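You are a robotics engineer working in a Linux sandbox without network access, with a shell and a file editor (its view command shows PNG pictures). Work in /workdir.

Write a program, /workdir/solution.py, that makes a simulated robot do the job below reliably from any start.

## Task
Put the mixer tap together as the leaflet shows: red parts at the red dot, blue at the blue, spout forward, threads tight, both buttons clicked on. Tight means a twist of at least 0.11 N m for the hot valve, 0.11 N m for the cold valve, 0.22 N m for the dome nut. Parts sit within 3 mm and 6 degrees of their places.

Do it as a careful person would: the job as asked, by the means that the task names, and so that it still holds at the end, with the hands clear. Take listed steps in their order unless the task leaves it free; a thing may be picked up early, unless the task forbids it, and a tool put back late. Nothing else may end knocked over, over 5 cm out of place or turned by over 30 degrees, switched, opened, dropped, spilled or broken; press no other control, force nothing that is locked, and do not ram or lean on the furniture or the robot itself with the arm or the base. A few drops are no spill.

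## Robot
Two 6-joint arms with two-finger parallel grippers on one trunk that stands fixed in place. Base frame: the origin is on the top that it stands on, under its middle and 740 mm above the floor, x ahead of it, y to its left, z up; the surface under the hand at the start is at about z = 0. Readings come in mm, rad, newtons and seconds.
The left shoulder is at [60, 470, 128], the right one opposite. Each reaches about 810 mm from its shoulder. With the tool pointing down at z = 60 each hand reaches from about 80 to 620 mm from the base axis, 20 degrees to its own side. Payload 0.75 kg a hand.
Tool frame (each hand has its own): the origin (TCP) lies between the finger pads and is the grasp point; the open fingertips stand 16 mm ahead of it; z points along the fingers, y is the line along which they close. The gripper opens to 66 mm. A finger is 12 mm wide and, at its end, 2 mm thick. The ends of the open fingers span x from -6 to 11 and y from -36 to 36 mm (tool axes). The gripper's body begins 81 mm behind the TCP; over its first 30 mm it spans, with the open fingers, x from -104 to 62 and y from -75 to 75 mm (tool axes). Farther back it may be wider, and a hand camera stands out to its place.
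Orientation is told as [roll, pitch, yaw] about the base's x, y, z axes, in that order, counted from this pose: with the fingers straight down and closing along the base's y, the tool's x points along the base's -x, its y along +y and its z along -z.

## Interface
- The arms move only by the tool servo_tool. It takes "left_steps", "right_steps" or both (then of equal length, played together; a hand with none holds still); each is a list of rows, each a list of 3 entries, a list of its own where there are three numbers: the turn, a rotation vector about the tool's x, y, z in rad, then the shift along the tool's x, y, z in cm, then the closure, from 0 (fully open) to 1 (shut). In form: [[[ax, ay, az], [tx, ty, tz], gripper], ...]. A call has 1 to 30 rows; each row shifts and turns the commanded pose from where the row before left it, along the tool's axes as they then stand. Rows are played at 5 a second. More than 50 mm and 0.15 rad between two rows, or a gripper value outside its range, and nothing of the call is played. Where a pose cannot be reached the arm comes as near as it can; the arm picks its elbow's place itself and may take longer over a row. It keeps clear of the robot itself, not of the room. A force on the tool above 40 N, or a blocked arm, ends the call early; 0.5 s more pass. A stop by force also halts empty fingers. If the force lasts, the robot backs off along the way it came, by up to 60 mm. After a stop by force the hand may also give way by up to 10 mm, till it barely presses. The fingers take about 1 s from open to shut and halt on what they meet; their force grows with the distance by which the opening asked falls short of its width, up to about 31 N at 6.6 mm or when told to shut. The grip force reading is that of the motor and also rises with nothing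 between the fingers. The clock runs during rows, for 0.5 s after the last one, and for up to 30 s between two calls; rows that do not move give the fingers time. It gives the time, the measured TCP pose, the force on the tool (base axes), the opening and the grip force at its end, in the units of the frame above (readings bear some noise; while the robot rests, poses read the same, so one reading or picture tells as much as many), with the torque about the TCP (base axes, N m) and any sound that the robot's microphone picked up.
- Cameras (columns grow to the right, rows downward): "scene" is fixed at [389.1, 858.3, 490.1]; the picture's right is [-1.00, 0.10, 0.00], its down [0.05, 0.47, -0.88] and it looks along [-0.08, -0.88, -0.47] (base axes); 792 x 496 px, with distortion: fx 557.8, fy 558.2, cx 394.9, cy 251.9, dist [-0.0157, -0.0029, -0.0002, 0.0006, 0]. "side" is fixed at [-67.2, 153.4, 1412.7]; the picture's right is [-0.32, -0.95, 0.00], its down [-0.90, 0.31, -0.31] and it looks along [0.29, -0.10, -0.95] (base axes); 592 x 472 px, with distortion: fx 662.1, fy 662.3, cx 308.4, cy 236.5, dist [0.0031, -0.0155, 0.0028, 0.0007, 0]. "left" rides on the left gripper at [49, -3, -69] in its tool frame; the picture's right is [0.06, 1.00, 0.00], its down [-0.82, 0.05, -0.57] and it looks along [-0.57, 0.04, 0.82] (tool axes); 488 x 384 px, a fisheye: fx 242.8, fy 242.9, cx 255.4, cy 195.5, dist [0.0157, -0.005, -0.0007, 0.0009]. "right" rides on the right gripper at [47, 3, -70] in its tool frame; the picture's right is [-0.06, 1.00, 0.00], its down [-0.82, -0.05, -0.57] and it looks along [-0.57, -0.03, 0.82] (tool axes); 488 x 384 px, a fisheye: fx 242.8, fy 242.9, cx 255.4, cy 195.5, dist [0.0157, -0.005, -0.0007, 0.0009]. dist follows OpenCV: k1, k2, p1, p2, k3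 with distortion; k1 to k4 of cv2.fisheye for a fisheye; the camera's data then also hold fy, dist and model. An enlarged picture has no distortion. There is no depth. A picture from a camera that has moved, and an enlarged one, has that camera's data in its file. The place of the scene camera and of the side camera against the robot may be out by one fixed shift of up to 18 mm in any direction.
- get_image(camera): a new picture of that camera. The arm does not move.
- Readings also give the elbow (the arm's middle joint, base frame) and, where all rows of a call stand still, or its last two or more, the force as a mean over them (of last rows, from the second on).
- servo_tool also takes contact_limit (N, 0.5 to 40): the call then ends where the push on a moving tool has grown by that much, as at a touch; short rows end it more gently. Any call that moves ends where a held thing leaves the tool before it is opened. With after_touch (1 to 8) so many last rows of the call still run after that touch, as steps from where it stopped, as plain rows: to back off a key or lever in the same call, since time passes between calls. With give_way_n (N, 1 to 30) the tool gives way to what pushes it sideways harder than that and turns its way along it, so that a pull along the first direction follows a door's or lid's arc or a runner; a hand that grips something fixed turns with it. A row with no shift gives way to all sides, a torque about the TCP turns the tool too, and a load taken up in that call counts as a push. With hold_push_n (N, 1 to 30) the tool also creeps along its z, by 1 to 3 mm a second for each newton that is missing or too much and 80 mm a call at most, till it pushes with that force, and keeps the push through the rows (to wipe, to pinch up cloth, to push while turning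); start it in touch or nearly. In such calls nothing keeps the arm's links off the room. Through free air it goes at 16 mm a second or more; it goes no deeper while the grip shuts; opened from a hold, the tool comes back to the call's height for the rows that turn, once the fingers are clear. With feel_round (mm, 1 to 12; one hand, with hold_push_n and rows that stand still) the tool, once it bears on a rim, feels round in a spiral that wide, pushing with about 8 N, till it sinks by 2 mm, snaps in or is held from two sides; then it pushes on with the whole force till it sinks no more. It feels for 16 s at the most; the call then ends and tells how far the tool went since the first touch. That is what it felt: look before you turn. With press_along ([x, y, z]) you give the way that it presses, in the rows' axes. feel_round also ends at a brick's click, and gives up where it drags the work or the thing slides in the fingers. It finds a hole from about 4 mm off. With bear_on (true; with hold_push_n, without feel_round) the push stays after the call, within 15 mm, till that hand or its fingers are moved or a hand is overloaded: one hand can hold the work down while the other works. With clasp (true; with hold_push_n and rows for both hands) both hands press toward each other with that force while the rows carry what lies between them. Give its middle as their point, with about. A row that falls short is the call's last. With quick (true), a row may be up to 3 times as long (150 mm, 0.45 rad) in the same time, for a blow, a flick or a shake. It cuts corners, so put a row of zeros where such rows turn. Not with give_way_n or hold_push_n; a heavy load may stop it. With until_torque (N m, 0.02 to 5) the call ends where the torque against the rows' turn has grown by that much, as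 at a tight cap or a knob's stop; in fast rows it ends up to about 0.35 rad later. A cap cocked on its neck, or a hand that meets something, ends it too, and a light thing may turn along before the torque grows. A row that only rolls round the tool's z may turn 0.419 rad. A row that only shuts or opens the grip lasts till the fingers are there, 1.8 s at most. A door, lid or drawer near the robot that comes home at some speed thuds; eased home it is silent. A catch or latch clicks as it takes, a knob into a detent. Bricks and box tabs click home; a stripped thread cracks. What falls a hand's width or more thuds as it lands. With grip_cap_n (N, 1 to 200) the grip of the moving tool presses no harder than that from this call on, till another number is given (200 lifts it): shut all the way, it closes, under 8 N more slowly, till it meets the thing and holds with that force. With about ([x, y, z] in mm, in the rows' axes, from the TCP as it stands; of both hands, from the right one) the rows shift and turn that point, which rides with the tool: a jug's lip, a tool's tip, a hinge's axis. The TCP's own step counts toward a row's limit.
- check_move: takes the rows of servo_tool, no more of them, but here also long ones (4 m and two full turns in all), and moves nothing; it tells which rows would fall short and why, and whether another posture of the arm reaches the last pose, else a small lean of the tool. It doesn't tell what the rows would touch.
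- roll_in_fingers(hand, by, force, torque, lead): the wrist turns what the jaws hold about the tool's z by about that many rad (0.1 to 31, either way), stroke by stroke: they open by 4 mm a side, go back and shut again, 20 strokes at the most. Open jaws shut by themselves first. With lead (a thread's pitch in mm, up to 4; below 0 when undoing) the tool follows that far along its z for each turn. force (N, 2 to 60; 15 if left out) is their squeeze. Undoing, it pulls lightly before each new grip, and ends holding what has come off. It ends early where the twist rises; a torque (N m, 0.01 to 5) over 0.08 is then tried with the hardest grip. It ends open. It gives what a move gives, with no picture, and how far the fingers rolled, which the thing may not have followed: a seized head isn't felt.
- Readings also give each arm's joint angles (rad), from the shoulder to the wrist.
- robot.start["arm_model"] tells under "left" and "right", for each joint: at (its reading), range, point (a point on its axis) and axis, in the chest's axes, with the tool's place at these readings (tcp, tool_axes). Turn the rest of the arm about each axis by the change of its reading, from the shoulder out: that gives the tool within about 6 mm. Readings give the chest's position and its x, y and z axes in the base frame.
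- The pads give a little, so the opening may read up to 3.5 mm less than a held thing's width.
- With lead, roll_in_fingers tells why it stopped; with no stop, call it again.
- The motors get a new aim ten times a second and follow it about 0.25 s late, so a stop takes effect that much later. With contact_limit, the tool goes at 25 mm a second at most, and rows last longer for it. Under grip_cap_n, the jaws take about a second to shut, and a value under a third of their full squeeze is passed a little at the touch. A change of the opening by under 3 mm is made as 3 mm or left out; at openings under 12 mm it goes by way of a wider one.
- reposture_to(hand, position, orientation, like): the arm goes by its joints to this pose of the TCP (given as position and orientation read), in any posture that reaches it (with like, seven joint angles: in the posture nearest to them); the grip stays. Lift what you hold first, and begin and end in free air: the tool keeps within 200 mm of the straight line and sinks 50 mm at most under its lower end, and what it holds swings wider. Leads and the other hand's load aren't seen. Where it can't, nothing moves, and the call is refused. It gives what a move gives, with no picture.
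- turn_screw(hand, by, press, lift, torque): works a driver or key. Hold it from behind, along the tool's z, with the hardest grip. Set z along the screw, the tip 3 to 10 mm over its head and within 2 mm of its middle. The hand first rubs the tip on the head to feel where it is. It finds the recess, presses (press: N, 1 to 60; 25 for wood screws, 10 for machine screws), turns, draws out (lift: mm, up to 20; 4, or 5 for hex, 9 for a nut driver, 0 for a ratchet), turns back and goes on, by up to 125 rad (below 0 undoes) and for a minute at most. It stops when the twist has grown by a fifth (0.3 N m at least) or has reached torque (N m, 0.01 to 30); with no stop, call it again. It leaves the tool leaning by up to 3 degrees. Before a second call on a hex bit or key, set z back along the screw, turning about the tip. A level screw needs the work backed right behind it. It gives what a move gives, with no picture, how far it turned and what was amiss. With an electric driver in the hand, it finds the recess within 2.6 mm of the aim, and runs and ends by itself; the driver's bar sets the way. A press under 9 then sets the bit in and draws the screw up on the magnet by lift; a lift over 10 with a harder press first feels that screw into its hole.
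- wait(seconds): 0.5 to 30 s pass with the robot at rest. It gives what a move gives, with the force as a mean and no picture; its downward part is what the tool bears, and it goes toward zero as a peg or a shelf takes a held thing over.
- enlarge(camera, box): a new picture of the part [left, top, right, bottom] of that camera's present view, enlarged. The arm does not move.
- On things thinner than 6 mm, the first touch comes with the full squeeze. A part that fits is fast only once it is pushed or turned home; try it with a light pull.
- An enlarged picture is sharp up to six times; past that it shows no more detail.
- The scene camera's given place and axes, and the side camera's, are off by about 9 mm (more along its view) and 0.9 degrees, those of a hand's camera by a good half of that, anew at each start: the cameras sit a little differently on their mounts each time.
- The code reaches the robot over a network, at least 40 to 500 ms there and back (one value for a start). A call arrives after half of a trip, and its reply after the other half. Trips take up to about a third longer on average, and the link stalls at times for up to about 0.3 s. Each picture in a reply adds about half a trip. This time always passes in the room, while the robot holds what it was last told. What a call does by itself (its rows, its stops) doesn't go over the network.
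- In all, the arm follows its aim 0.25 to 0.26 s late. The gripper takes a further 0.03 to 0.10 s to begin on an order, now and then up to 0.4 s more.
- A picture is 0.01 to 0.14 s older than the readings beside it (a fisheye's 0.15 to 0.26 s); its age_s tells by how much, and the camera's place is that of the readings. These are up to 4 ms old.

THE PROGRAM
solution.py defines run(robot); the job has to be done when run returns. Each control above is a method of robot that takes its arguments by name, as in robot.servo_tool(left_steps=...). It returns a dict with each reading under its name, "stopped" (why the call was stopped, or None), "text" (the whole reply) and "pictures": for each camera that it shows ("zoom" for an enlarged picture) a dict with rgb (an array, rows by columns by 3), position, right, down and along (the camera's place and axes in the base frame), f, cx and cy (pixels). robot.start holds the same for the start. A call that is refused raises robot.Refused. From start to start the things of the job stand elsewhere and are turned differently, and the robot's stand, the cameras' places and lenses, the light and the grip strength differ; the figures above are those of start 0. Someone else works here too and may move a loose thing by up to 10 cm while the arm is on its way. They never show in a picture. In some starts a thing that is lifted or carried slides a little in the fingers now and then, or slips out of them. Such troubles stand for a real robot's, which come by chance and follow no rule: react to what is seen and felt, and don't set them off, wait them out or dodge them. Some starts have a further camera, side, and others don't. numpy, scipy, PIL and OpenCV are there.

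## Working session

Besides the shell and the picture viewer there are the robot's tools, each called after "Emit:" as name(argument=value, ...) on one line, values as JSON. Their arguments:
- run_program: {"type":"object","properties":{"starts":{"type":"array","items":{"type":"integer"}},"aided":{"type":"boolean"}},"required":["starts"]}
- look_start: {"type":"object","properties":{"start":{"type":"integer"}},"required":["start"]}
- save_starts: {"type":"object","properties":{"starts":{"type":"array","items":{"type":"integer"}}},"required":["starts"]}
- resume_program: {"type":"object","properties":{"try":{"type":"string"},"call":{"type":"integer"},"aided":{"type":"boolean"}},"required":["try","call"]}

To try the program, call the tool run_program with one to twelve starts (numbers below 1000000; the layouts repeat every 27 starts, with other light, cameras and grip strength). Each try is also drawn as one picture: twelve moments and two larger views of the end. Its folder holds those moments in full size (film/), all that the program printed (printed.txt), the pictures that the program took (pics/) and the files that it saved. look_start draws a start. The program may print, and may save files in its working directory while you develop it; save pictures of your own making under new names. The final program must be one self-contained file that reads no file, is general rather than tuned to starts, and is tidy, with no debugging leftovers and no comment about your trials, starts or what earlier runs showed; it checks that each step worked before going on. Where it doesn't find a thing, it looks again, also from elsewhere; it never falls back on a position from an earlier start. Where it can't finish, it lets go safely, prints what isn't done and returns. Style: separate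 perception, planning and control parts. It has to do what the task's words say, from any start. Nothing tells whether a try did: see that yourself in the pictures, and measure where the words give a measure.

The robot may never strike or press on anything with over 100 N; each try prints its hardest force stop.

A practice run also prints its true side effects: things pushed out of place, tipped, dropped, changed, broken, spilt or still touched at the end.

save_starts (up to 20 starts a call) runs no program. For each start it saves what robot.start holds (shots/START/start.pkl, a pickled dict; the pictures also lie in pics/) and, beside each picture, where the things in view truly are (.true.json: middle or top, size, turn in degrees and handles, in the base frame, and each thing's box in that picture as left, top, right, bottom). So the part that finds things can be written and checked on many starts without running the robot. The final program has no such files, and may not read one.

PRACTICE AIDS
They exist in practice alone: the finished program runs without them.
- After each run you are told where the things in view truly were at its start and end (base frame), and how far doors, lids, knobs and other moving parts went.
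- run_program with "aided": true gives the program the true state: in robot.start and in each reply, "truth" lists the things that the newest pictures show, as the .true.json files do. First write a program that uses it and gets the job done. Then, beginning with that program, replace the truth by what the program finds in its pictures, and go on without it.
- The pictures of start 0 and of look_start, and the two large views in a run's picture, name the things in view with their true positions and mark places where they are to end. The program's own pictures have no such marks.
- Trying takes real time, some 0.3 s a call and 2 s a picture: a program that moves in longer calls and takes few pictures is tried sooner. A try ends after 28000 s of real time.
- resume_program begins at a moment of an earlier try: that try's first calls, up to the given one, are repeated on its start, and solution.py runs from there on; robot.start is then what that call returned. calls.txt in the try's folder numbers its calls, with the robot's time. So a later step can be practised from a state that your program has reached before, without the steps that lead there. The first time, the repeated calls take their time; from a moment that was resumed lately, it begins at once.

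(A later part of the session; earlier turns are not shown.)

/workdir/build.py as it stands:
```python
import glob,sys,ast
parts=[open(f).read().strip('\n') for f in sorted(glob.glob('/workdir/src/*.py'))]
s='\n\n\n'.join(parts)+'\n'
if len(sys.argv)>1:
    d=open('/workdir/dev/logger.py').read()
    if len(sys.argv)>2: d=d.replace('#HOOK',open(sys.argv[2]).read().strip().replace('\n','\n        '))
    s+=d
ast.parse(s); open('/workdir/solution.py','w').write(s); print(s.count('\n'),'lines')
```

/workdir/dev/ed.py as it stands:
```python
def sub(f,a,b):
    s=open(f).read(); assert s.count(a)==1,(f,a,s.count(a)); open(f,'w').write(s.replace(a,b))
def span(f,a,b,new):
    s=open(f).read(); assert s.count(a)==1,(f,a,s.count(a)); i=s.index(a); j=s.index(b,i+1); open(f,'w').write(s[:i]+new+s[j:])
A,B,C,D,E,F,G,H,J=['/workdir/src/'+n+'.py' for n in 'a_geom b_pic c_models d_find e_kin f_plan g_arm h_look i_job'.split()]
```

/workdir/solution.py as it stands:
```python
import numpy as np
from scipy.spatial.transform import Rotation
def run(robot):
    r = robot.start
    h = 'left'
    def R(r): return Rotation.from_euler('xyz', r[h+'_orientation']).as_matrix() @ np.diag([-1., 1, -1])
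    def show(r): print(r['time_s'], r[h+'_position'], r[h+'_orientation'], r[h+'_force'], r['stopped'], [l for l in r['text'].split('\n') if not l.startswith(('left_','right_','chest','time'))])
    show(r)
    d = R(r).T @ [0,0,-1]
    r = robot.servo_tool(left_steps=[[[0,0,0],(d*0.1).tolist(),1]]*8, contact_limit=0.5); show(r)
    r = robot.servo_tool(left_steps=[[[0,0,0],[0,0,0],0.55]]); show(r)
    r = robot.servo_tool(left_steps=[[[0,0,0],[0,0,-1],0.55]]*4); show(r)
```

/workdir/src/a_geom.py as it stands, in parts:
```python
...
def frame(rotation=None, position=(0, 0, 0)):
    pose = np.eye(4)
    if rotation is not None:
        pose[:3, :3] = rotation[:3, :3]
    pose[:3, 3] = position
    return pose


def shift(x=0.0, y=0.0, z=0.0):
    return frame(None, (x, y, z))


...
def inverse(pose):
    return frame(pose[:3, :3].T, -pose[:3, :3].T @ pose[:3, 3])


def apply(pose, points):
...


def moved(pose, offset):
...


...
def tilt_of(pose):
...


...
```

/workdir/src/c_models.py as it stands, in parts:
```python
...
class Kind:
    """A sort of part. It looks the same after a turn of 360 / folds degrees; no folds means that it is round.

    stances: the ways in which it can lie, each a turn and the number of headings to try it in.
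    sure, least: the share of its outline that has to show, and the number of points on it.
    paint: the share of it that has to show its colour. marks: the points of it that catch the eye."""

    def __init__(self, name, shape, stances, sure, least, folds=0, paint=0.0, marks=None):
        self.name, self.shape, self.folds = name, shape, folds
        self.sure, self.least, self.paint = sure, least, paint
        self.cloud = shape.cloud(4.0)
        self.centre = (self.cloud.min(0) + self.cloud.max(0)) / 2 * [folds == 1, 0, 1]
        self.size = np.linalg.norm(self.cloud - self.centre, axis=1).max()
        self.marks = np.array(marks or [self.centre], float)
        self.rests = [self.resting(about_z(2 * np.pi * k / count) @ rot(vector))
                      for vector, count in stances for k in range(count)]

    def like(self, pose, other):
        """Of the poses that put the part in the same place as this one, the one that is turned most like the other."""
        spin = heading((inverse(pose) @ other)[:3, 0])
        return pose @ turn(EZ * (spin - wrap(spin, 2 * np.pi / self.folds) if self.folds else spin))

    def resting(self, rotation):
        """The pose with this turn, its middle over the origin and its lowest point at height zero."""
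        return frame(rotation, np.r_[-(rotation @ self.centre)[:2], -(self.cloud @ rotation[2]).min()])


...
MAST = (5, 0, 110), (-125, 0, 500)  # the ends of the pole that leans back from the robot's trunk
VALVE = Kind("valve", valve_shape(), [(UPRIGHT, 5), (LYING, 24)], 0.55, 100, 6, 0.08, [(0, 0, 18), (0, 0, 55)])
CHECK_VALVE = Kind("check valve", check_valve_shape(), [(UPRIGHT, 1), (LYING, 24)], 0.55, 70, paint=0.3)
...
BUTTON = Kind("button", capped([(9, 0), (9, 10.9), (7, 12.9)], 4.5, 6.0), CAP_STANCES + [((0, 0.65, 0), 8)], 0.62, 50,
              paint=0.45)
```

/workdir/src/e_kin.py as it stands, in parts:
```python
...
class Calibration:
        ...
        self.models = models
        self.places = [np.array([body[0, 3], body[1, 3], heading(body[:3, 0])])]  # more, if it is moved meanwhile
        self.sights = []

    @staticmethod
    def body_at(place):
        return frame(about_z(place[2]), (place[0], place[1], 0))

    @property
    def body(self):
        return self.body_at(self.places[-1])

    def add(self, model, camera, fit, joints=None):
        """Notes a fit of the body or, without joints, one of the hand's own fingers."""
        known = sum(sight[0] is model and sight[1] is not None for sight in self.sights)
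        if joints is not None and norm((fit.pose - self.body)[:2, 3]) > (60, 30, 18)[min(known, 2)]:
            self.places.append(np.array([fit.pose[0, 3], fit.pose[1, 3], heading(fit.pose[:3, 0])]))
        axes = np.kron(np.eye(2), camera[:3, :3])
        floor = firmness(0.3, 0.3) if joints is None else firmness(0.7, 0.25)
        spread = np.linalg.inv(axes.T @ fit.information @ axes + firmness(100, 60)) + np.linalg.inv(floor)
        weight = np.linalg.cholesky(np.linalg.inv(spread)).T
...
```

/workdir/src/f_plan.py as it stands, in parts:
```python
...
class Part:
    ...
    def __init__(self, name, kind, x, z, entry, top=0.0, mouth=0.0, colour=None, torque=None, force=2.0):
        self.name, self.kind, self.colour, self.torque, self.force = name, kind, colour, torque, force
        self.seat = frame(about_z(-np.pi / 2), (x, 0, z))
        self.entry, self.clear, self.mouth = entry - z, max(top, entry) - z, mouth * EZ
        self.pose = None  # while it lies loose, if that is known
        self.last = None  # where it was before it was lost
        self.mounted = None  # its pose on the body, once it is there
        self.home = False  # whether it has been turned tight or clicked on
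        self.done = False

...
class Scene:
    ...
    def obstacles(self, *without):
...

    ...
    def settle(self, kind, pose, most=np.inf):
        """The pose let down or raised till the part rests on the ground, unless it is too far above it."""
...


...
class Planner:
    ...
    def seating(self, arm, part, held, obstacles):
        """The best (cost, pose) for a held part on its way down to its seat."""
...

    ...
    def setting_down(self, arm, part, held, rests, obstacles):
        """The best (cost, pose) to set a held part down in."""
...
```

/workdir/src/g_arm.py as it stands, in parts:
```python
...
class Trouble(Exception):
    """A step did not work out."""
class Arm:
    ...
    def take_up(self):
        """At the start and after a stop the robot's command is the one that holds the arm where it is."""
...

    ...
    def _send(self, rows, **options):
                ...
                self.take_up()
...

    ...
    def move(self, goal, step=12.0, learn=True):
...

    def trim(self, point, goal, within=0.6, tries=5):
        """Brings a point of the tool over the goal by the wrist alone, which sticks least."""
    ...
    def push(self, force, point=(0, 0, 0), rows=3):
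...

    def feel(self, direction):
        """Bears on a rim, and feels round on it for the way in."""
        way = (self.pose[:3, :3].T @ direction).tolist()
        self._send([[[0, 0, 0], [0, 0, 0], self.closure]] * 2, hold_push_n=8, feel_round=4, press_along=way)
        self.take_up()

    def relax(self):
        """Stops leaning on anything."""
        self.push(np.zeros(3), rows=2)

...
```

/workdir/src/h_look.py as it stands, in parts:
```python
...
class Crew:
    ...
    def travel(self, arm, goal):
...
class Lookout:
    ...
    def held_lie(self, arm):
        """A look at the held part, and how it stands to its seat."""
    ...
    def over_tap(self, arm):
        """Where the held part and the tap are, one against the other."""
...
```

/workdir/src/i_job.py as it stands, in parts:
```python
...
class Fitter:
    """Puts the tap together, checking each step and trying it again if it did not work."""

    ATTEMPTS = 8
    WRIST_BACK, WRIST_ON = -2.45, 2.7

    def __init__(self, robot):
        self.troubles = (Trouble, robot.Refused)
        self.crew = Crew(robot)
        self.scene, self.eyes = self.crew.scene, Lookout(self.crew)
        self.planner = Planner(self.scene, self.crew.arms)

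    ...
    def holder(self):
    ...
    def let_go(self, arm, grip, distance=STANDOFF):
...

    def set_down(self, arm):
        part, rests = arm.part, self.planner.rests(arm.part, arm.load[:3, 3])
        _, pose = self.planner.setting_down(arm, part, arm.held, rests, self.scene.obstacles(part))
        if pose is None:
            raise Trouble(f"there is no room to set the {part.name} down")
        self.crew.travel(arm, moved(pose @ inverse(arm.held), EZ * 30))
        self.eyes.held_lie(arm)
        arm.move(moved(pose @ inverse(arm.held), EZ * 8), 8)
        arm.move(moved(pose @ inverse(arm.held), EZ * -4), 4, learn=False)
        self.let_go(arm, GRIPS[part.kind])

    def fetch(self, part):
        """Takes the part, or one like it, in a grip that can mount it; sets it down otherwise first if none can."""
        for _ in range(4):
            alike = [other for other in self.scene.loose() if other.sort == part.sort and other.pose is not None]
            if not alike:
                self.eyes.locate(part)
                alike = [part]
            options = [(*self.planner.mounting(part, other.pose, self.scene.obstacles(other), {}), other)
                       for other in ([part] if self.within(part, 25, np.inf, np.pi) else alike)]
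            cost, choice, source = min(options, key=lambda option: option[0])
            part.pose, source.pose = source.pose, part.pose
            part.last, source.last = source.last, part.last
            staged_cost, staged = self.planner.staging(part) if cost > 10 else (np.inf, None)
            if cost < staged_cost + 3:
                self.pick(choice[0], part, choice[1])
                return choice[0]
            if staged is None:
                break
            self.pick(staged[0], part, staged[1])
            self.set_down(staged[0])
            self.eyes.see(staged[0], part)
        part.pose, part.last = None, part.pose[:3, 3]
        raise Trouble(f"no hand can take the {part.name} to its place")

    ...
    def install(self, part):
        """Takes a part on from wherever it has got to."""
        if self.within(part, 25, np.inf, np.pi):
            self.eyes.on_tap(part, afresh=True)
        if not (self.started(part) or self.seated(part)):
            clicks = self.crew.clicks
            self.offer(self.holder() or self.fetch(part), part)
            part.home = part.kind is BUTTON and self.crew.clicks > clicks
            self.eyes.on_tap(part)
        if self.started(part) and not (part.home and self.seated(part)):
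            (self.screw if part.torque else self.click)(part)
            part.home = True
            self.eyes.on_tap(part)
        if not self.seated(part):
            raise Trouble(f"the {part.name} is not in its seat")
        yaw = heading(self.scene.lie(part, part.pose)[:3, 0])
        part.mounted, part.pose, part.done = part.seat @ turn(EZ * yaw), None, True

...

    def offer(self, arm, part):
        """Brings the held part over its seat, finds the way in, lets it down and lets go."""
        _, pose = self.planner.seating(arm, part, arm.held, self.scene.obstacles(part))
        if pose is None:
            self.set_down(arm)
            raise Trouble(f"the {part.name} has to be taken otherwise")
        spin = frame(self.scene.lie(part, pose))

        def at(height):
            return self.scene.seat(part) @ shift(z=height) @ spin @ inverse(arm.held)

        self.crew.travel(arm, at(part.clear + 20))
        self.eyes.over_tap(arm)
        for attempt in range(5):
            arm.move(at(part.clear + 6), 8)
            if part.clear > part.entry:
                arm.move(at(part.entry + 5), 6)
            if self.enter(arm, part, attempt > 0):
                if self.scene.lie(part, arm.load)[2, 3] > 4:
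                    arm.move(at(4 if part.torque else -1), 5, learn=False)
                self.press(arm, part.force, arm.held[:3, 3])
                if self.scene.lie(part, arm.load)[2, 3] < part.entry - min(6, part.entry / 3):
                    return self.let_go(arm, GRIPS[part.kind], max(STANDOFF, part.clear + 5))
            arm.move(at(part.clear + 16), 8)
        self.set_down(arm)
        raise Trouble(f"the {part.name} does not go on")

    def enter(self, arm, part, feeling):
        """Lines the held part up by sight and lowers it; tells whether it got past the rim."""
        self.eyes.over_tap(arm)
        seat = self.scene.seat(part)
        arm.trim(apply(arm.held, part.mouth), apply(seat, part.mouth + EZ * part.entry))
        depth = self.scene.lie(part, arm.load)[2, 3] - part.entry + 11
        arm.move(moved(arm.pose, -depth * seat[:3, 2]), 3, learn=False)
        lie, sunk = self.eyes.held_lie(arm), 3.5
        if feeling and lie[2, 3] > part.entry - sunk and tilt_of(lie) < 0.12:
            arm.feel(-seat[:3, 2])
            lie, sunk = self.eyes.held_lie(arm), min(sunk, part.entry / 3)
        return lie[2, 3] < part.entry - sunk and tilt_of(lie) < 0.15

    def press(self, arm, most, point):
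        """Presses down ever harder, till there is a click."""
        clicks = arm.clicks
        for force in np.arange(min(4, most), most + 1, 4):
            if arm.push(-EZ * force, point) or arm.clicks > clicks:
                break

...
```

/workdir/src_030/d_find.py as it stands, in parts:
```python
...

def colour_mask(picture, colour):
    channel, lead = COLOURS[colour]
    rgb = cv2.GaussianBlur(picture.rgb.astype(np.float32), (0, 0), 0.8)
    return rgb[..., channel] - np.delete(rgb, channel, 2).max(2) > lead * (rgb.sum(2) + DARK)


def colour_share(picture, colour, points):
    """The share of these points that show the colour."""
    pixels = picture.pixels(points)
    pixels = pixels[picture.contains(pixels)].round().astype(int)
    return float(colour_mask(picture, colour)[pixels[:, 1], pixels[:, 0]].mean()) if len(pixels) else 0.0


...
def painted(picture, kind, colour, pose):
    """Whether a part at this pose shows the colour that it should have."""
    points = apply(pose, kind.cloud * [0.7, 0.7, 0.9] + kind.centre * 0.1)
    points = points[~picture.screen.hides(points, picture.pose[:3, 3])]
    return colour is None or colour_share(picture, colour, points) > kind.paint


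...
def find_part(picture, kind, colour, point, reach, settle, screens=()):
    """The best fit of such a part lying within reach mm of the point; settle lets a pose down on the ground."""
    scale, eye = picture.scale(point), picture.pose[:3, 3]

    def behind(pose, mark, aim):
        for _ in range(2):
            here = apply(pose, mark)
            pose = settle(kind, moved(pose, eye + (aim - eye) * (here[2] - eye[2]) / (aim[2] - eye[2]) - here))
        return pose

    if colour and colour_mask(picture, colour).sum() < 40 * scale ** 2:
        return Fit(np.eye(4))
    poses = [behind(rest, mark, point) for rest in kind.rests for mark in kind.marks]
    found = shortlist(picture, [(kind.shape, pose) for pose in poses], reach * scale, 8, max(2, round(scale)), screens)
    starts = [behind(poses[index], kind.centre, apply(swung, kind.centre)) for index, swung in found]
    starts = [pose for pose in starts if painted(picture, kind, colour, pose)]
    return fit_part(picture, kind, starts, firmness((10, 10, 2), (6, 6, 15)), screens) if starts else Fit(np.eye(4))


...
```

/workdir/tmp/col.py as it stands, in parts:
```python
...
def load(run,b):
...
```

```bash
cd /workdir && cat > tmp/e3.py <<'EOF'
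import sys; sys.path.insert(0,'dev')
from ed import *
# glare on buttons
sub(D,'''def colour_mask(picture, colour):''','''def colour_mask(picture, colour, pale=1.0):''')
sub(D,'''> lead * (rgb.sum(2) + DARK)''','''> pale * lead * (rgb.sum(2) + DARK)''')
sub(D,'''def colour_share(picture, colour, points):''','''def colour_share(picture, colour, points, pale):''')
sub(D,'''float(colour_mask(picture, colour)[pixels''','''float(colour_mask(picture, colour, pale)[pixels''')
sub(D,'''colour_share(picture, colour, points) > kind.paint''','''colour_share(picture, colour, points, kind.pale) > kind.paint''')
sub(D,'''if colour and colour_mask(picture, colour).sum()''','''if colour and colour_mask(picture, colour, kind.pale).sum()''')
sub(C,'''    paint: the share of it that has to show its colour. marks: the points of it that catch the eye."""''',
'''    paint, pale: the share of it that has to show its colour, and how far glare may weaken that colour.
    marks: the points of it that catch the eye."""''')
sub(C,'folds=0, paint=0.0, marks=None):','folds=0, paint=0.0, pale=1.0, marks=None):')
sub(C,'self.sure, self.least, self.paint = sure, least, paint','self.sure, self.least, self.paint, self.pale = sure, least, paint, pale')
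sub(C,'0.55, 100, 6, 0.08, [(0, 0, 18), (0, 0, 55)])','0.55, 100, 6, 0.08, marks=[(0, 0, 18), (0, 0, 55)])')
sub(C,'              paint=0.45)','              paint=0.45, pale=0.7)')
span(G,'''    def feel(self, direction):''','''    def relax(self):''','''    def feel(self, direction):
        """Bears on a rim, and feels round on it for the way in. Only a stop makes the robot's command known again."""
        way, still = self.pose[:3, :3].T @ direction, [0, 0, 0]
        if not self._send([[still, still, self.closure]] * 2, hold_push_n=8, feel_round=4, press_along=way.tolist()):
            self._send([[still, (way / 10).tolist(), self.closure]] * 15, contact_limit=0.5)
        self.take_up()

''')
sub(F,'''        self.home = False  #''','''        self.misses = 0  # how often it has not gone on
        self.home = False  #''')
sub(J,'ATTEMPTS = 8','ATTEMPTS = 14')
sub(J,'''            clicks = self.crew.clicks
            self.offer(self.holder() or self.fetch(part), part)
            part.home = part.kind is BUTTON and self.crew.clicks > clicks
''','''            self.offer(self.holder() or self.fetch(part), part)
''')
sub(H,'''    @property
    def clicks(self):
        return sum(arm.clicks for arm in self.arms)

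''','')
span(J,'''    def offer(self, arm, part):''','''    def press(self, arm, most, point):''','''    def offer(self, arm, part):
        """Brings the held part over its seat, finds the way in, lets it down and lets go."""
        _, pose = self.planner.seating(arm, part, arm.held, self.scene.obstacles(part))
        if pose is None or part.misses % 5 == 4:
            self.set_down(arm)
            part.misses += 1
            raise Trouble(f"the {part.name} has to be taken otherwise")
        spin, clicks = frame(self.scene.lie(part, pose)), arm.clicks

        def at(height):
            return self.scene.seat(part) @ shift(z=height) @ spin @ inverse(arm.held)

        self.crew.travel(arm, at(part.clear + 22))
        self.eyes.over_tap(arm)
        arm.move(at(part.clear + 12), 8)
        arm.move(at(part.entry + 5), 6)
        if self.enter(arm, part):
            if self.scene.lie(part, arm.load)[2, 3] > 4:
                arm.move(at(4 if part.torque else -1), 5, learn=False)
            self.press(arm, part.force, arm.held[:3, 3])
            part.home = part.kind is BUTTON and arm.clicks > clicks
            if self.scene.lie(part, arm.load)[2, 3] < part.entry - min(6, part.entry / 3):
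                return self.let_go(arm, GRIPS[part.kind], max(STANDOFF, part.clear + 5))
        part.misses += 1
        raise Trouble(f"the {part.name} does not go on")

    def enter(self, arm, part):
        """Lines the held part up by sight and lowers it; tells whether it got past the rim."""
        self.eyes.over_tap(arm)
        seat = self.scene.seat(part)
        arm.trim(apply(arm.held, part.mouth), apply(seat, part.mouth + EZ * part.entry))
        depth = self.scene.lie(part, arm.load)[2, 3] - part.entry + 11
        arm.move(moved(arm.pose, -depth * seat[:3, 2]), 3, learn=False)
        lie = self.eyes.held_lie(arm)
        if lie[2, 3] > part.entry - 3.5 and tilt_of(lie) < 0.12:
            if part.kind is BUTTON and lie[2, 3] < part.entry - 1.5:
                arm.push(-8 * EZ, arm.held[:3, 3])
            elif part.kind is not BUTTON and part.misses:
                arm.feel(-seat[:3, 2])
            lie = self.eyes.held_lie(arm)
        return lie[2, 3] < part.entry - 3.5 and tilt_of(lie) < 0.15

''')
span(J,'''    def set_down(self, arm):''','''    def fetch(self, part):''','''    def set_down(self, arm):
        """Stands the held part on a free spot; if it has slid up between the fingers, it has to drop the last bit."""
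        part, rests = arm.part, self.planner.rests(arm.part, arm.load[:3, 3])
        for drop in (shift(), shift(z=8)):
            _, pose = self.planner.setting_down(arm, part, drop @ arm.held, rests, self.scene.obstacles(part))
            if pose is not None:
                break
        else:
            raise Trouble(f"there is no room to set the {part.name} down")

        def at(height):
            return moved(pose @ inverse(drop @ arm.held), EZ * height)

        self.crew.travel(arm, at(30))
        self.eyes.held_lie(arm)
        arm.move(at(8), 8)
        arm.move(at(-4), 4, learn=False)
        self.let_go(arm, GRIPS[part.kind])
        part.pose = self.scene.settle(part.kind, part.pose)

''')
EOF
python tmp/e3.py && python build.py dev && grep -n "def lift" -A8 src/i_job.py
```

```text
2521 lines
101:    def lift(self, arm):
102-        """Raises the held part off the ground, or off the tap."""
103-        lie = self.scene.lie(arm.part, arm.load)
104-        rise = arm.part.clear + 12 - lie[2, 3] if norm(lie[:2, 3]) < 25 else min(35, 110 - arm.load[2, 3])
105-        if rise > 0:
106-            arm.move(moved(arm.pose, EZ * rise), 8)
107-
108-    def pick(self, arm, part, grasp):
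109-        planned = self.scene.settle(part.kind, part.pose, 4)
```

Emit:
run_program(starts=[77,78,79,80,90,95])

```text
start 77: the program ran to its end; ended at 1326 s after 708 calls; force stops 2, the hardest at 40 N; side effects: none; picture: runs/034_start77/film.png
truly, at the start (base frame, mm): tap body middle [418.0, -43.0, 68.0], turned -102.0 degrees; valve shroud middle [465.0, 399.0, 22.0], turned 81.0 degrees; cross handle middle [270.0, 207.0, 18.0], turned 167.0 degrees; glide ring middle [489.0, 337.0, 19.0], turned -91.0 degrees; valve shroud middle [467.0, -332.0, 22.0], turned -3.0 degrees; cross handle middle [248.0, -315.0, 18.0], turned -6.0 degrees; glide ring middle [494.0, -403.0, 19.0], turned -92.0 degrees; check valve middle [399.0, 290.0, 32.0], turned -11.0 degrees; swivel spout middle [352.0, -443.0, 51.0], turned -92.0 degrees; hot valve middle [364.0, 159.0, 11.0], turned -9.0 degrees; hot button middle [204.0, 352.0, 7.0], turned -10.0 degrees; cold valve middle [395.0, -395.0, 19.0], turned 159.0 degrees; cold button middle [129.0, -351.0, 7.0], turned -136.0 degrees; dome nut middle [399.0, 403.0, 25.0], turned -163.0 degrees; drying board middle [383.0, 302.0, 10.0], turned -91.0 degrees; drying board middle [390.0, -364.0, 21.0], turned -92.0 degrees
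truly, at the end (base frame, mm): tap body middle [236.0, -7.0, 68.0], turned -101.0 degrees; valve shroud middle [254.0, 81.0, 96.0], turned 16.0 degrees; cross handle middle [254.0, 81.0, 119.0], turned 169.0 degrees; glide ring middle [237.0, -8.0, 77.0], turned -146.0 degrees; valve shroud middle [218.0, -96.0, 96.0], turned 47.0 degrees; cross handle middle [218.0, -96.0, 119.0], turned -11.0 degrees; glide ring middle [237.0, -8.0, 120.0], turned -32.0 degrees; swivel spout middle [167.0, 7.0, 123.0], turned -103.0 degrees; hot valve middle [254.0, 81.0, 99.0], turned 33.0 degrees; hot button middle [254.0, 81.0, 136.0], turned -62.0 degrees; cold valve middle [219.0, -96.0, 99.0], turned -23.0 degrees; cold button middle [219.0, -96.0, 136.0], turned -134.0 degrees; dome nut middle [236.0, -7.0, 140.0], turned 123.0 degrees; drying board middle [390.0, -364.0, 21.0], turned -92.0 degrees; drying board middle [384.0, 302.0, 10.0], turned -90.0 degrees; yellow towel middle [284.0, 696.0, 15.0], its own corners [[179.0, 569.0, 1.0], [370.0, 578.0, 2.0], [381.0, 819.0, 1.0], [188.0, 813.0, 1.0]], 33% lying open
Trying again: the spout lies otherwise than was planned for
Trying again: the cold button does not go on
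The tap is put together.
calls 708 real 1948 s

start 78: the program ran to its end; ended at 1104 s after 705 calls; force stops 0; side effects: none; picture: runs/034_start78/film.png
truly, at the start (base frame, mm): tap body middle [358.0, -53.0, 68.0], turned 11.0 degrees; valve shroud middle [430.0, 170.0, 19.0], turned -127.0 degrees; cross handle middle [283.0, 225.0, 18.0], turned 8.0 degrees; glide ring middle [462.0, 336.0, 19.0], turned -93.0 degrees; valve shroud middle [487.0, -240.0, 22.0], turned -13.0 degrees; cross handle middle [155.0, -235.0, 10.0], turned 146.0 degrees; glide ring middle [487.0, -373.0, 19.0], turned -88.0 degrees; check valve middle [463.0, 400.0, 32.0], turned -165.0 degrees; swivel spout middle [348.0, -422.0, 51.0], turned -88.0 degrees; hot valve middle [404.0, 328.0, 19.0], turned -109.0 degrees; hot button middle [266.0, 406.0, 15.0], turned 71.0 degrees; cold valve middle [365.0, -356.0, 19.0], turned -41.0 degrees; cold button middle [242.0, -320.0, 15.0], turned -111.0 degrees; dome nut middle [348.0, 412.0, 25.0], turned 178.0 degrees; drying board middle [355.0, 305.0, 10.0], turned -93.0 degrees; drying board middle [381.0, -341.0, 21.0], turned -88.0 degrees
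truly, at the end (base frame, mm): tap body middle [233.0, 43.0, 68.0], turned 11.0 degrees; valve shroud middle [144.0, 25.0, 96.0], turned -151.0 degrees; cross handle middle [321.0, 59.0, 119.0], turned 11.0 degrees; glide ring middle [233.0, 43.0, 77.0], turned -138.0 degrees; valve shroud middle [321.0, 59.0, 96.0], turned 98.0 degrees; cross handle middle [145.0, 26.0, 119.0], turned 102.0 degrees; glide ring middle [233.0, 43.0, 120.0], turned -67.0 degrees; check valve middle [233.0, 43.0, 124.0], turned 148.0 degrees; swivel spout middle [245.0, -27.0, 123.0], turned 10.0 degrees; hot valve middle [144.0, 26.0, 99.0], turned 76.0 degrees; hot button middle [144.0, 26.0, 136.0], turned 10.0 degrees; cold valve middle [321.0, 59.0, 99.0], turned -51.0 degrees; cold button middle [321.0, 59.0, 136.0], turned -33.0 degrees; dome nut middle [233.0, 43.0, 140.0], turned 128.0 degrees; drying board middle [382.0, -341.0, 21.0], turned -88.0 degrees; drying board middle [355.0, 305.0, 10.0], turned -93.0 degrees
Trying again: the cold valve does not go on
Trying again: the spout lies otherwise than was planned for
Trying again: the hot shroud is not where it was
The tap is put together.
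calls 705 real 1621 s

start 79: the program ran to its end; ended at 1612 s after 787 calls; force stops 0; side effects: none; picture: runs/034_start79/film.png
truly, at the start (base frame, mm): tap body middle [422.0, -8.0, 68.0], turned -114.0 degrees; valve shroud middle [507.0, 402.0, 22.0], turned -137.0 degrees; cross handle middle [157.0, 273.0, 10.0], turned 104.0 degrees; glide ring middle [480.0, 321.0, 19.0], turned -90.0 degrees; valve shroud middle [376.0, -212.0, 18.0], turned 45.0 degrees; cross handle middle [300.0, -333.0, 18.0], turned -74.0 degrees; glide ring middle [480.0, -381.0, 19.0], turned -90.0 degrees; check valve middle [322.0, 309.0, 32.0], turned -163.0 degrees; swivel spout middle [339.0, -425.0, 51.0], turned -90.0 degrees; hot valve middle [372.0, 372.0, 19.0], turned 128.0 degrees; hot button middle [282.0, 151.0, 9.0], turned 8.0 degrees; cold valve middle [516.0, -435.0, 19.0], turned 54.0 degrees; cold button middle [178.0, -272.0, 7.0], turned 74.0 degrees; dome nut middle [420.0, 299.0, 25.0], turned -76.0 degrees; drying board middle [375.0, 285.0, 10.0], turned -90.0 degrees; drying board middle [375.0, -345.0, 21.0], turned -90.0 degrees
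truly, at the end (base frame, mm): tap body middle [205.0, -18.0, 68.0], turned -114.0 degrees; valve shroud middle [241.0, 65.0, 96.0], turned 157.0 degrees; cross handle middle [168.0, -100.0, 119.0], turned -24.0 degrees; glide ring middle [205.0, -18.0, 77.0], turned -147.0 degrees; valve shroud middle [169.0, -100.0, 96.0], turned 72.0 degrees; cross handle middle [241.0, 65.0, 119.0], turned -23.0 degrees; glide ring middle [206.0, -18.0, 120.0], turned -46.0 degrees; swivel spout middle [141.0, 13.0, 123.0], turned -116.0 degrees; hot valve middle [241.0, 65.0, 99.0], turned 21.0 degrees; hot button middle [241.0, 65.0, 136.0], turned -57.0 degrees; cold valve middle [169.0, -100.0, 99.0], turned -23.0 degrees; cold button middle [169.0, -100.0, 136.0], turned 99.0 degrees; dome nut middle [205.0, -18.0, 140.0], turned -40.0 degrees; drying board middle [374.0, -345.0, 21.0], turned -90.0 degrees; drying board middle [375.0, 285.0, 10.0], turned -90.0 degrees; yellow towel middle [284.0, 696.0, 15.0], its own corners [[179.0, 569.0, 1.0], [370.0, 578.0, 2.0], [381.0, 819.0, 1.0], [187.0, 813.0, 1.0]], 33% lying open
Trying again: the hot valve does not go on
Trying again: the lower glide ring does not go on
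Trying again: the lower glide ring does not go on
Trying again: the hot handle is not where it was
Trying again: the cold button does not go on
The tap is put together.
calls 787 real 2314 s

start 80: the program ran to its end; ended at 957 s after 492 calls; force stops 0; side effects: none; picture: runs/034_start80/film.png
truly, at the start (base frame, mm): tap body middle [315.0, -72.0, 68.0], turned 19.0 degrees; valve shroud middle [387.0, 378.0, 22.0], turned 17.0 degrees; cross handle middle [217.0, 202.0, 18.0], turned 117.0 degrees; glide ring middle [431.0, 316.0, 19.0], turned -83.0 degrees; valve shroud middle [468.0, -221.0, 22.0], turned 82.0 degrees; cross handle middle [221.0, -268.0, 18.0], turned 124.0 degrees; glide ring middle [480.0, -368.0, 19.0], turned -89.0 degrees; check valve middle [317.0, 382.0, 32.0], turned -77.0 degrees; swivel spout middle [337.0, -464.0, 35.0], turned 103.0 degrees; hot valve middle [521.0, 339.0, 11.0], turned -18.0 degrees; hot button middle [217.0, 328.0, 15.0], turned 146.0 degrees; cold valve middle [530.0, -281.0, 19.0], turned -92.0 degrees; cold button middle [287.0, -310.0, 15.0], turned 179.0 degrees; dome nut middle [339.0, 248.0, 25.0], turned -173.0 degrees; drying board middle [331.0, 268.0, 10.0], turned -83.0 degrees; drying board middle [374.0, -334.0, 21.0], turned -89.0 degrees
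truly, at the end (base frame, mm): tap body middle [239.0, 32.0, 68.0], turned 20.0 degrees; valve shroud middle [387.0, 378.0, 22.0], turned 17.0 degrees; cross handle middle [217.0, 202.0, 18.0], turned 117.0 degrees; glide ring middle [239.0, 32.0, 78.0], turned -147.0 degrees; valve shroud middle [468.0, -221.0, 22.0], turned 82.0 degrees; cross handle middle [221.0, -268.0, 18.0], turned 124.0 degrees; glide ring middle [480.0, -368.0, 19.0], turned -89.0 degrees; check valve middle [238.0, 32.0, 124.0], turned -129.0 degrees; swivel spout middle [337.0, -464.0, 35.0], turned 103.0 degrees; hot valve middle [154.0, 2.0, 99.0], turned 145.0 degrees; hot button middle [217.0, 328.0, 15.0], turned 146.0 degrees; cold valve middle [323.0, 62.0, 99.0], turned -52.0 degrees; cold button middle [287.0, -310.0, 15.0], turned 179.0 degrees; dome nut middle [339.0, 248.0, 25.0], turned -173.0 degrees; drying board middle [374.0, -334.0, 21.0], turned -89.0 degrees; drying board middle [331.0, 268.0, 10.0], turned -83.0 degrees
Trying again: the spout is not where it was
Trying again: the spout is not where it was
Trying again: the spout is not where it was
Trying again: the spout is not where it was
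Trying again: the spout is not where it was
Trying again: the spout is not where it was
Trying again: the spout is not where it was
Trying again: the spout is not where it was
Trying again: the spout is not where it was
Trying again: the spout is not where it was
Trying again: the spout is not where it was
Trying again: the spout is not where it was
Trying again: the spout lies otherwise than was planned for
Giving up: the spout is not where it was
Not done: spout, upper glide ring, dome nut, hot shroud, cold shroud, hot handle, cold handle, hot button, cold button
calls 492 real 1150 s

start 90: the program ran to its end; ended at 1086 s after 698 calls; force stops 0; side effects: none; picture: runs/034_start90/film.png
truly, at the start (base frame, mm): tap body middle [359.0, -39.0, 68.0], turned 177.0 degrees; valve shroud middle [413.0, 339.0, 22.0], turned 89.0 degrees; cross handle middle [289.0, 192.0, 18.0], turned 91.0 degrees; glide ring middle [483.0, 332.0, 19.0], turned -91.0 degrees; valve shroud middle [372.0, -215.0, 22.0], turned -34.0 degrees; cross handle middle [206.0, -378.0, 11.0], turned -83.0 degrees; glide ring middle [483.0, -363.0, 19.0], turned -90.0 degrees; check valve middle [446.0, 259.0, 32.0], turned 162.0 degrees; swivel spout middle [342.0, -407.0, 51.0], turned -90.0 degrees; hot valve middle [504.0, 417.0, 19.0], turned 12.0 degrees; hot button middle [232.0, 279.0, 15.0], turned 37.0 degrees; cold valve middle [431.0, -357.0, 19.0], turned -68.0 degrees; cold button middle [90.0, -233.0, 7.0], turned -136.0 degrees; dome nut middle [384.0, 186.0, 25.0], turned 124.0 degrees; drying board middle [377.0, 298.0, 10.0], turned -91.0 degrees; drying board middle [378.0, -327.0, 21.0], turned -90.0 degrees
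truly, at the end (base frame, mm): tap body middle [219.0, -28.0, 68.0], turned 179.0 degrees; valve shroud middle [129.0, -25.0, 96.0], turned 25.0 degrees; cross handle middle [310.0, -30.0, 119.0], turned 88.0 degrees; glide ring middle [219.0, -29.0, 120.0], turned -158.0 degrees; valve shroud middle [309.0, -31.0, 96.0], turned -19.0 degrees; cross handle middle [129.0, -25.0, 119.0], turned -92.0 degrees; glide ring middle [219.0, -29.0, 77.0], turned -31.0 degrees; check valve middle [219.0, -28.0, 124.0], turned 112.0 degrees; swivel spout middle [222.0, 43.0, 123.0], turned 177.0 degrees; hot valve middle [309.0, -30.0, 99.0], turned 44.0 degrees; hot button middle [309.0, -30.0, 136.0], turned 5.0 degrees; cold valve middle [129.0, -26.0, 99.0], turned -63.0 degrees; cold button middle [129.0, -26.0, 136.0], turned -154.0 degrees; dome nut middle [219.0, -28.0, 140.0], turned 88.0 degrees; drying board middle [378.0, -327.0, 21.0], turned -90.0 degrees; drying board middle [377.0, 299.0, 10.0], turned -91.0 degrees
Trying again: the fingers do not get round it
Trying again: the cold button does not go on
The tap is put together.
calls 698 real 1606 s

start 95: the program ran to its end; ended at 1032 s after 642 calls; force stops 0; side effects: none; picture: runs/034_start95/film.png
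truly, at the start (base frame, mm): tap body middle [254.0, 26.0, 68.0], turned 57.0 degrees; valve shroud middle [323.0, 469.0, 18.0], turned -171.0 degrees; cross handle middle [80.0, 235.0, 10.0], turned 159.0 degrees; glide ring middle [442.0, 367.0, 19.0], turned -92.0 degrees; valve shroud middle [299.0, -268.0, 22.0], turned -85.0 degrees; cross handle middle [218.0, -205.0, 18.0], turned 152.0 degrees; glide ring middle [437.0, -298.0, 19.0], turned -88.0 degrees; check valve middle [368.0, 250.0, 32.0], turned -118.0 degrees; swivel spout middle [298.0, -348.0, 51.0], turned -88.0 degrees; hot valve middle [505.0, 443.0, 19.0], turned 177.0 degrees; hot button middle [250.0, 345.0, 15.0], turned -92.0 degrees; cold valve middle [406.0, -203.0, 19.0], turned -19.0 degrees; cold button middle [33.0, -324.0, 7.0], turned 166.0 degrees; dome nut middle [390.0, 434.0, 25.0], turned -166.0 degrees; drying board middle [331.0, -267.0, 21.0], turned -88.0 degrees; drying board middle [336.0, 335.0, 10.0], turned -92.0 degrees
truly, at the end (base frame, mm): tap body middle [198.0, 17.0, 68.0], turned 57.0 degrees; valve shroud middle [246.0, 94.0, 96.0], turned 78.0 degrees; cross handle middle [246.0, 94.0, 119.0], turned 148.0 degrees; glide ring middle [198.0, 18.0, 77.0], turned -147.0 degrees; valve shroud middle [149.0, -58.0, 96.0], turned -61.0 degrees; cross handle middle [149.0, -59.0, 119.0], turned -122.0 degrees; glide ring middle [197.0, 18.0, 120.0], turned -47.0 degrees; check valve middle [198.0, 18.0, 124.0], turned -152.0 degrees; swivel spout middle [258.0, -20.0, 123.0], turned 58.0 degrees; hot valve middle [149.0, -58.0, 99.0], turned -16.0 degrees; hot button middle [149.0, -58.0, 136.0], turned -81.0 degrees; cold valve middle [246.0, 93.0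, 99.0], turned -41.0 degrees; cold button middle [246.0, 93.0, 136.0], turned -73.0 degrees; dome nut middle [198.0, 17.0, 140.0], turned 117.0 degrees; drying board middle [334.0, 333.0, 10.0], turned -92.0 degrees; drying board middle [330.0, -267.0, 21.0], turned -88.0 degrees
The tap is put together.
calls 642 real 1532 s
```

```bash
cd /workdir && for s in 77 78 79 90 95; do echo == $s; grep "feel\|PRINT\|HEARD\|STOPPED\|== click" runs/034_start$s/log.txt | sed 's/the commanded.*//; s/stopped in row [0-9]* (.* hand)://' | cut -c1-130; done; grep -n "spout" runs/034_start80/log.txt | cut -c1-190 | head -40
```

```text
== 77
[89 204s] STOPPED  the force on the tool passed its limit at 40 N (the readings are from
[185 393s] STOPPED  the torque grew by the amount asked; 
[274 572s] STOPPED  the torque grew by the amount asked; 
[345 688s] PRINT Trying again: the spout lies otherwise than was planned for
[471 924s] STOPPED  the torque grew by the amount asked; 
[636 1200s] HEARD snap
[664 1248s] PRINT Trying again: the cold button does not go on
[681 1272s] HEARD snap
[686 1279s] == click cold button real 1859
[698 1301s] STOPPED  the force on the tool passed its limit at 40 N (the readings are from
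[708 1325s] PRINT The tap is put together.
[708 1325s] PRINT calls 708 real 1948 s
== 78
[179 338s] STOPPED  the torque grew by the amount asked; 
[214 384s] PRINT Trying again: the cold valve does not go on
[285 492s] STOPPED  the torque grew by the amount asked; 
[358 586s] PRINT Trying again: the spout lies otherwise than was planned for
[491 795s] STOPPED  the torque grew by the amount asked; 
[526 844s] PRINT Trying again: the hot shroud is not where it was
[659 1034s] HEARD snap
[694 1085s] HEARD snap
[705 1104s] PRINT The tap is put together.
[705 1104s] PRINT calls 705 real 1621 s
== 79
[130 297s] PRINT Trying again: the hot valve does not go on
[200 445s] STOPPED  the torque grew by the amount asked; 
[287 615s] STOPPED  the torque grew by the amount asked; 
[339 707s] PRINT Trying again: the lower glide ring does not go on
[351 723s]   feel from l w38.2 F[3.7, -13.2, 6.0] lie [ 0.4 -1.2 58.2] tilt 0.8 yaw 105
[352 730s] STOPPED  it sank and bears again, or is held from two sides; 
[352 730s]   feel to l w38.2 F[2.2, -5.0, 4.8] lie [-0.7 -0.1  3.1] tilt 0.9 yaw 104
[353 730s] PRINT Trying again: the lower glide ring does not go on
[511 1041s] STOPPED  the torque grew by the amount asked; 
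[602 1210s] PRINT Trying again: the hot handle is not where it was
[729 1507s] HEARD snap
[758 1560s] PRINT Trying again: the cold button does not go on
[775 1584s] HEARD snap
[787 1612s] PRINT The tap is put together.
[787 1612s] PRINT calls 787 real 2314 s
== 90
[181 339s] STOPPED  the torque grew by the amount asked; 
[268 468s] STOPPED  the torque grew by the amount asked; 
[463 763s] STOPPED  the torque grew by the amount asked; 
[486 796s] PRINT Trying again: the fingers do not get round it
[645 1012s] HEARD snap
[674 1052s] PRINT Trying again: the cold button does not go on
[687 1066s] HEARD snap
[698 1086s] PRINT The tap is put together.
[698 1086s] PRINT calls 698 real 1606 s
== 95
[151 303s] STOPPED  the torque grew by the amount asked; 
[233 442s] STOPPED  the torque grew by the amount asked; 
[429 728s] STOPPED  the torque grew by the amount asked; 
[602 966s] HEARD snap
[631 1013s] HEARD snap
[642 1032s] PRINT The tap is put together.
[642 1032s] PRINT calls 642 real 1532 s
24:[41 92s] inspect [ 464.2 -362.5   20. ] -> ('lower glide ring', array([ 477.3, -367.8,   20.6]), 1) ['ring 0.84 315', 'shroud 0.41 125', 'spout 0.38 124']
26:[44 97s] inspect [ 521.6 -293.3   20. ] -> ('cold valve', array([ 521.8, -316.6,   20.2]), 90) ['valve 0.82 244', 'spout 0.30 137', 'button 0.47 54']
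28:[47 102s] inspect [ 472.7 -227.1   20. ] -> ('hot shroud', array([ 466.3, -219. ,    8. ]), 0) ['shroud 0.77 258', 'spout 0.49 150', 'nut 0.41 127']
30:[50 108s] inspect [ 284.  -309.2   20. ] -> ('cold button', array([ 284.7, -308.3,    8.2]), 0) ['button 0.77 100', 'spout 0.21 79', 'valve 0.26 44']
32:[53 112s] inspect [ 223.3 -271.6   20. ] -> ('hot handle', array([ 218.3, -266.3,    8.7]), 0) ['handle 0.58 193', 'shroud 0.47 120', 'spout 0.38 145']
34:[56 118s] inspect [ 265.3 -467.6   20. ] -> None ['nut 0.48 161', 'spout 0.41 168', 'ring 0.35 125']
36:[59 122s] inspect [ 296.7 -461.2   20. ] -> None ['spout 0.42 180', 'ring 0.35 130', 'nut 0.38 99']
38:[62 126s] inspect [ 361.7 -466.9   20. ] -> None ['spout 0.46 127', 'nut 0.39 87', 'shroud 0.41 81']
40:[65 130s] inspect [ 390.7 -469.1   20. ] -> None ['spout 0.55 105', 'shroud 0.34 76', 'nut 0.34 75']
42:[68 133s] inspect [ 337.8 -463.5   20. ] -> None ['spout 0.45 113', 'nut 0.40 89', 'shroud 0.41 83']
44:[71 137s] inspect [ 413.5 -459.9   20. ] -> None ['spout 0.55 80', 'nut 0.29 64', 'shroud 0.29 60']
46:[74 142s] inspect [ 317.7 -460.5   20. ] -> None ['nut 0.44 94', 'shroud 0.44 91', 'spout 0.42 82']
51:[81 155s] inspect [212.1 327.5  20. ] -> ('hot button', array([213.7, 326.4,   7.8]), 1) ['button 0.81 105', 'spout 0.34 127', 'nut 0.36 91']
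53:[84 160s] inspect [311.5 388.   20. ] -> ('check valve', array([315.2, 381.6,   7.8]), 1) ['check valve 0.75 124', 'spout 0.40 153', 'shroud 0.44 123']
55:[87 165s] inspect [383.6 373.8  20. ] -> ('cold shroud', array([384.8, 378.2,   8. ]), 0) ['shroud 0.80 267', 'spout 0.44 139', 'nut 0.44 138']
57:[90 169s] inspect [414.2 323.4  20. ] -> ('upper glide ring', array([428.4, 316.4,  20.7]), 1) ['ring 0.81 304', 'spout 0.39 129', 'shroud 0.40 114']
59:[93 173s] inspect [500.4 322.9  20. ] -> ('hot valve', array([507.4, 305. ,  12.4]), 89) ['valve 0.81 230', 'spout 0.29 127', 'button 0.54 63']
61:[96 179s] inspect [340.9 247.   20. ] -> ('dome nut', array([336.3, 247.8,   7.8]), 0) ['nut 0.80 241', 'spout 0.53 177', 'handle 0.31 99']
63:[99 185s] inspect [300.  574.2  20. ] -> None ['spout 0.44 64', 'shroud 0.28 76', 'nut 0.26 73']
65:[102 189s] inspect [336. 577.  20.] -> None ['spout 0.39 106', 'shroud 0.36 81', 'nut 0.30 73']
67:[105 193s] inspect [342.1 619.8  20. ] -> None ['nut 0.33 82', 'spout 0.37 72', 'shroud 0.34 77']
69:[108 197s] inspect [304.5 615.9  20. ] -> None ['spout 0.35 103', 'nut 0.27 83', 'shroud 0.33 67']
71:[111 200s] inspect [270.2 614.3  20. ] -> None ['spout 0.41 64', 'shroud 0.29 65', 'nut 0.27 65']
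73:[114 204s] inspect [236.7 593.1  20. ] -> None ['spout 0.37 96', 'nut 0.32 87', 'shroud 0.32 68']
75:[117 208s] inspect [260.5 572.5  20. ] -> None ['shroud 0.42 93', 'spout 0.22 82', 'nut 0.22 53']
77:[120 212s] inspect [204.8 576.   20. ] -> None ['spout 0.35 93', 'nut 0.33 84', 'shroud 0.30 86']
79:[123 215s] inspect [180.8 575.7  20. ] -> None ['spout 0.30 117', 'shroud 0.28 54', 'nut 0.23 54']
81:[126 219s] inspect [179.1 611.   20. ] -> None ['spout 0.46 122', 'nut 0.34 83', 'shroud 0.30 81']
83:[129 223s] inspect [124.4 612.6  20. ] -> None ['spout 0.48 139', 'nut 0.31 89', 'shroud 0.27 79']
278:[358 619s] ===== install spout real 853
279:[358 619s] == locate spout None
283:[362 629s]    slide spout 0.25 73 [-0.1  0.  17.3 -0.7  0.1 11.2]
284:[362 629s]    fit spout 0.36 98 [-13.7   1.3  -6.8  17.5  17.   -0.1]
285:[362 629s]   on tap spout [ -5.8 -12.5  -6.7] tilt 24.3 yaw -2
286:[362 629s]  pick spout right at [219.7  34.3  72.1] tilt 24 hold (33, 4.5) lean -45 open 56
288:[364 636s]    fit spout 0.19 36 [ 4.9 -4.  11.3 -4.6  3.2  6.6]
289:[364 636s] PRINT Trying again: the spout is not where it was
292:[367 640s] ===== install spout real 872
293:[367 640s] == locate spout [219.7  34.3  72.1]
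297:[371 650s]    slide spout 0.26 84 [-0.  -0.  -0.7 -0.3 -0.6  7.6]
```

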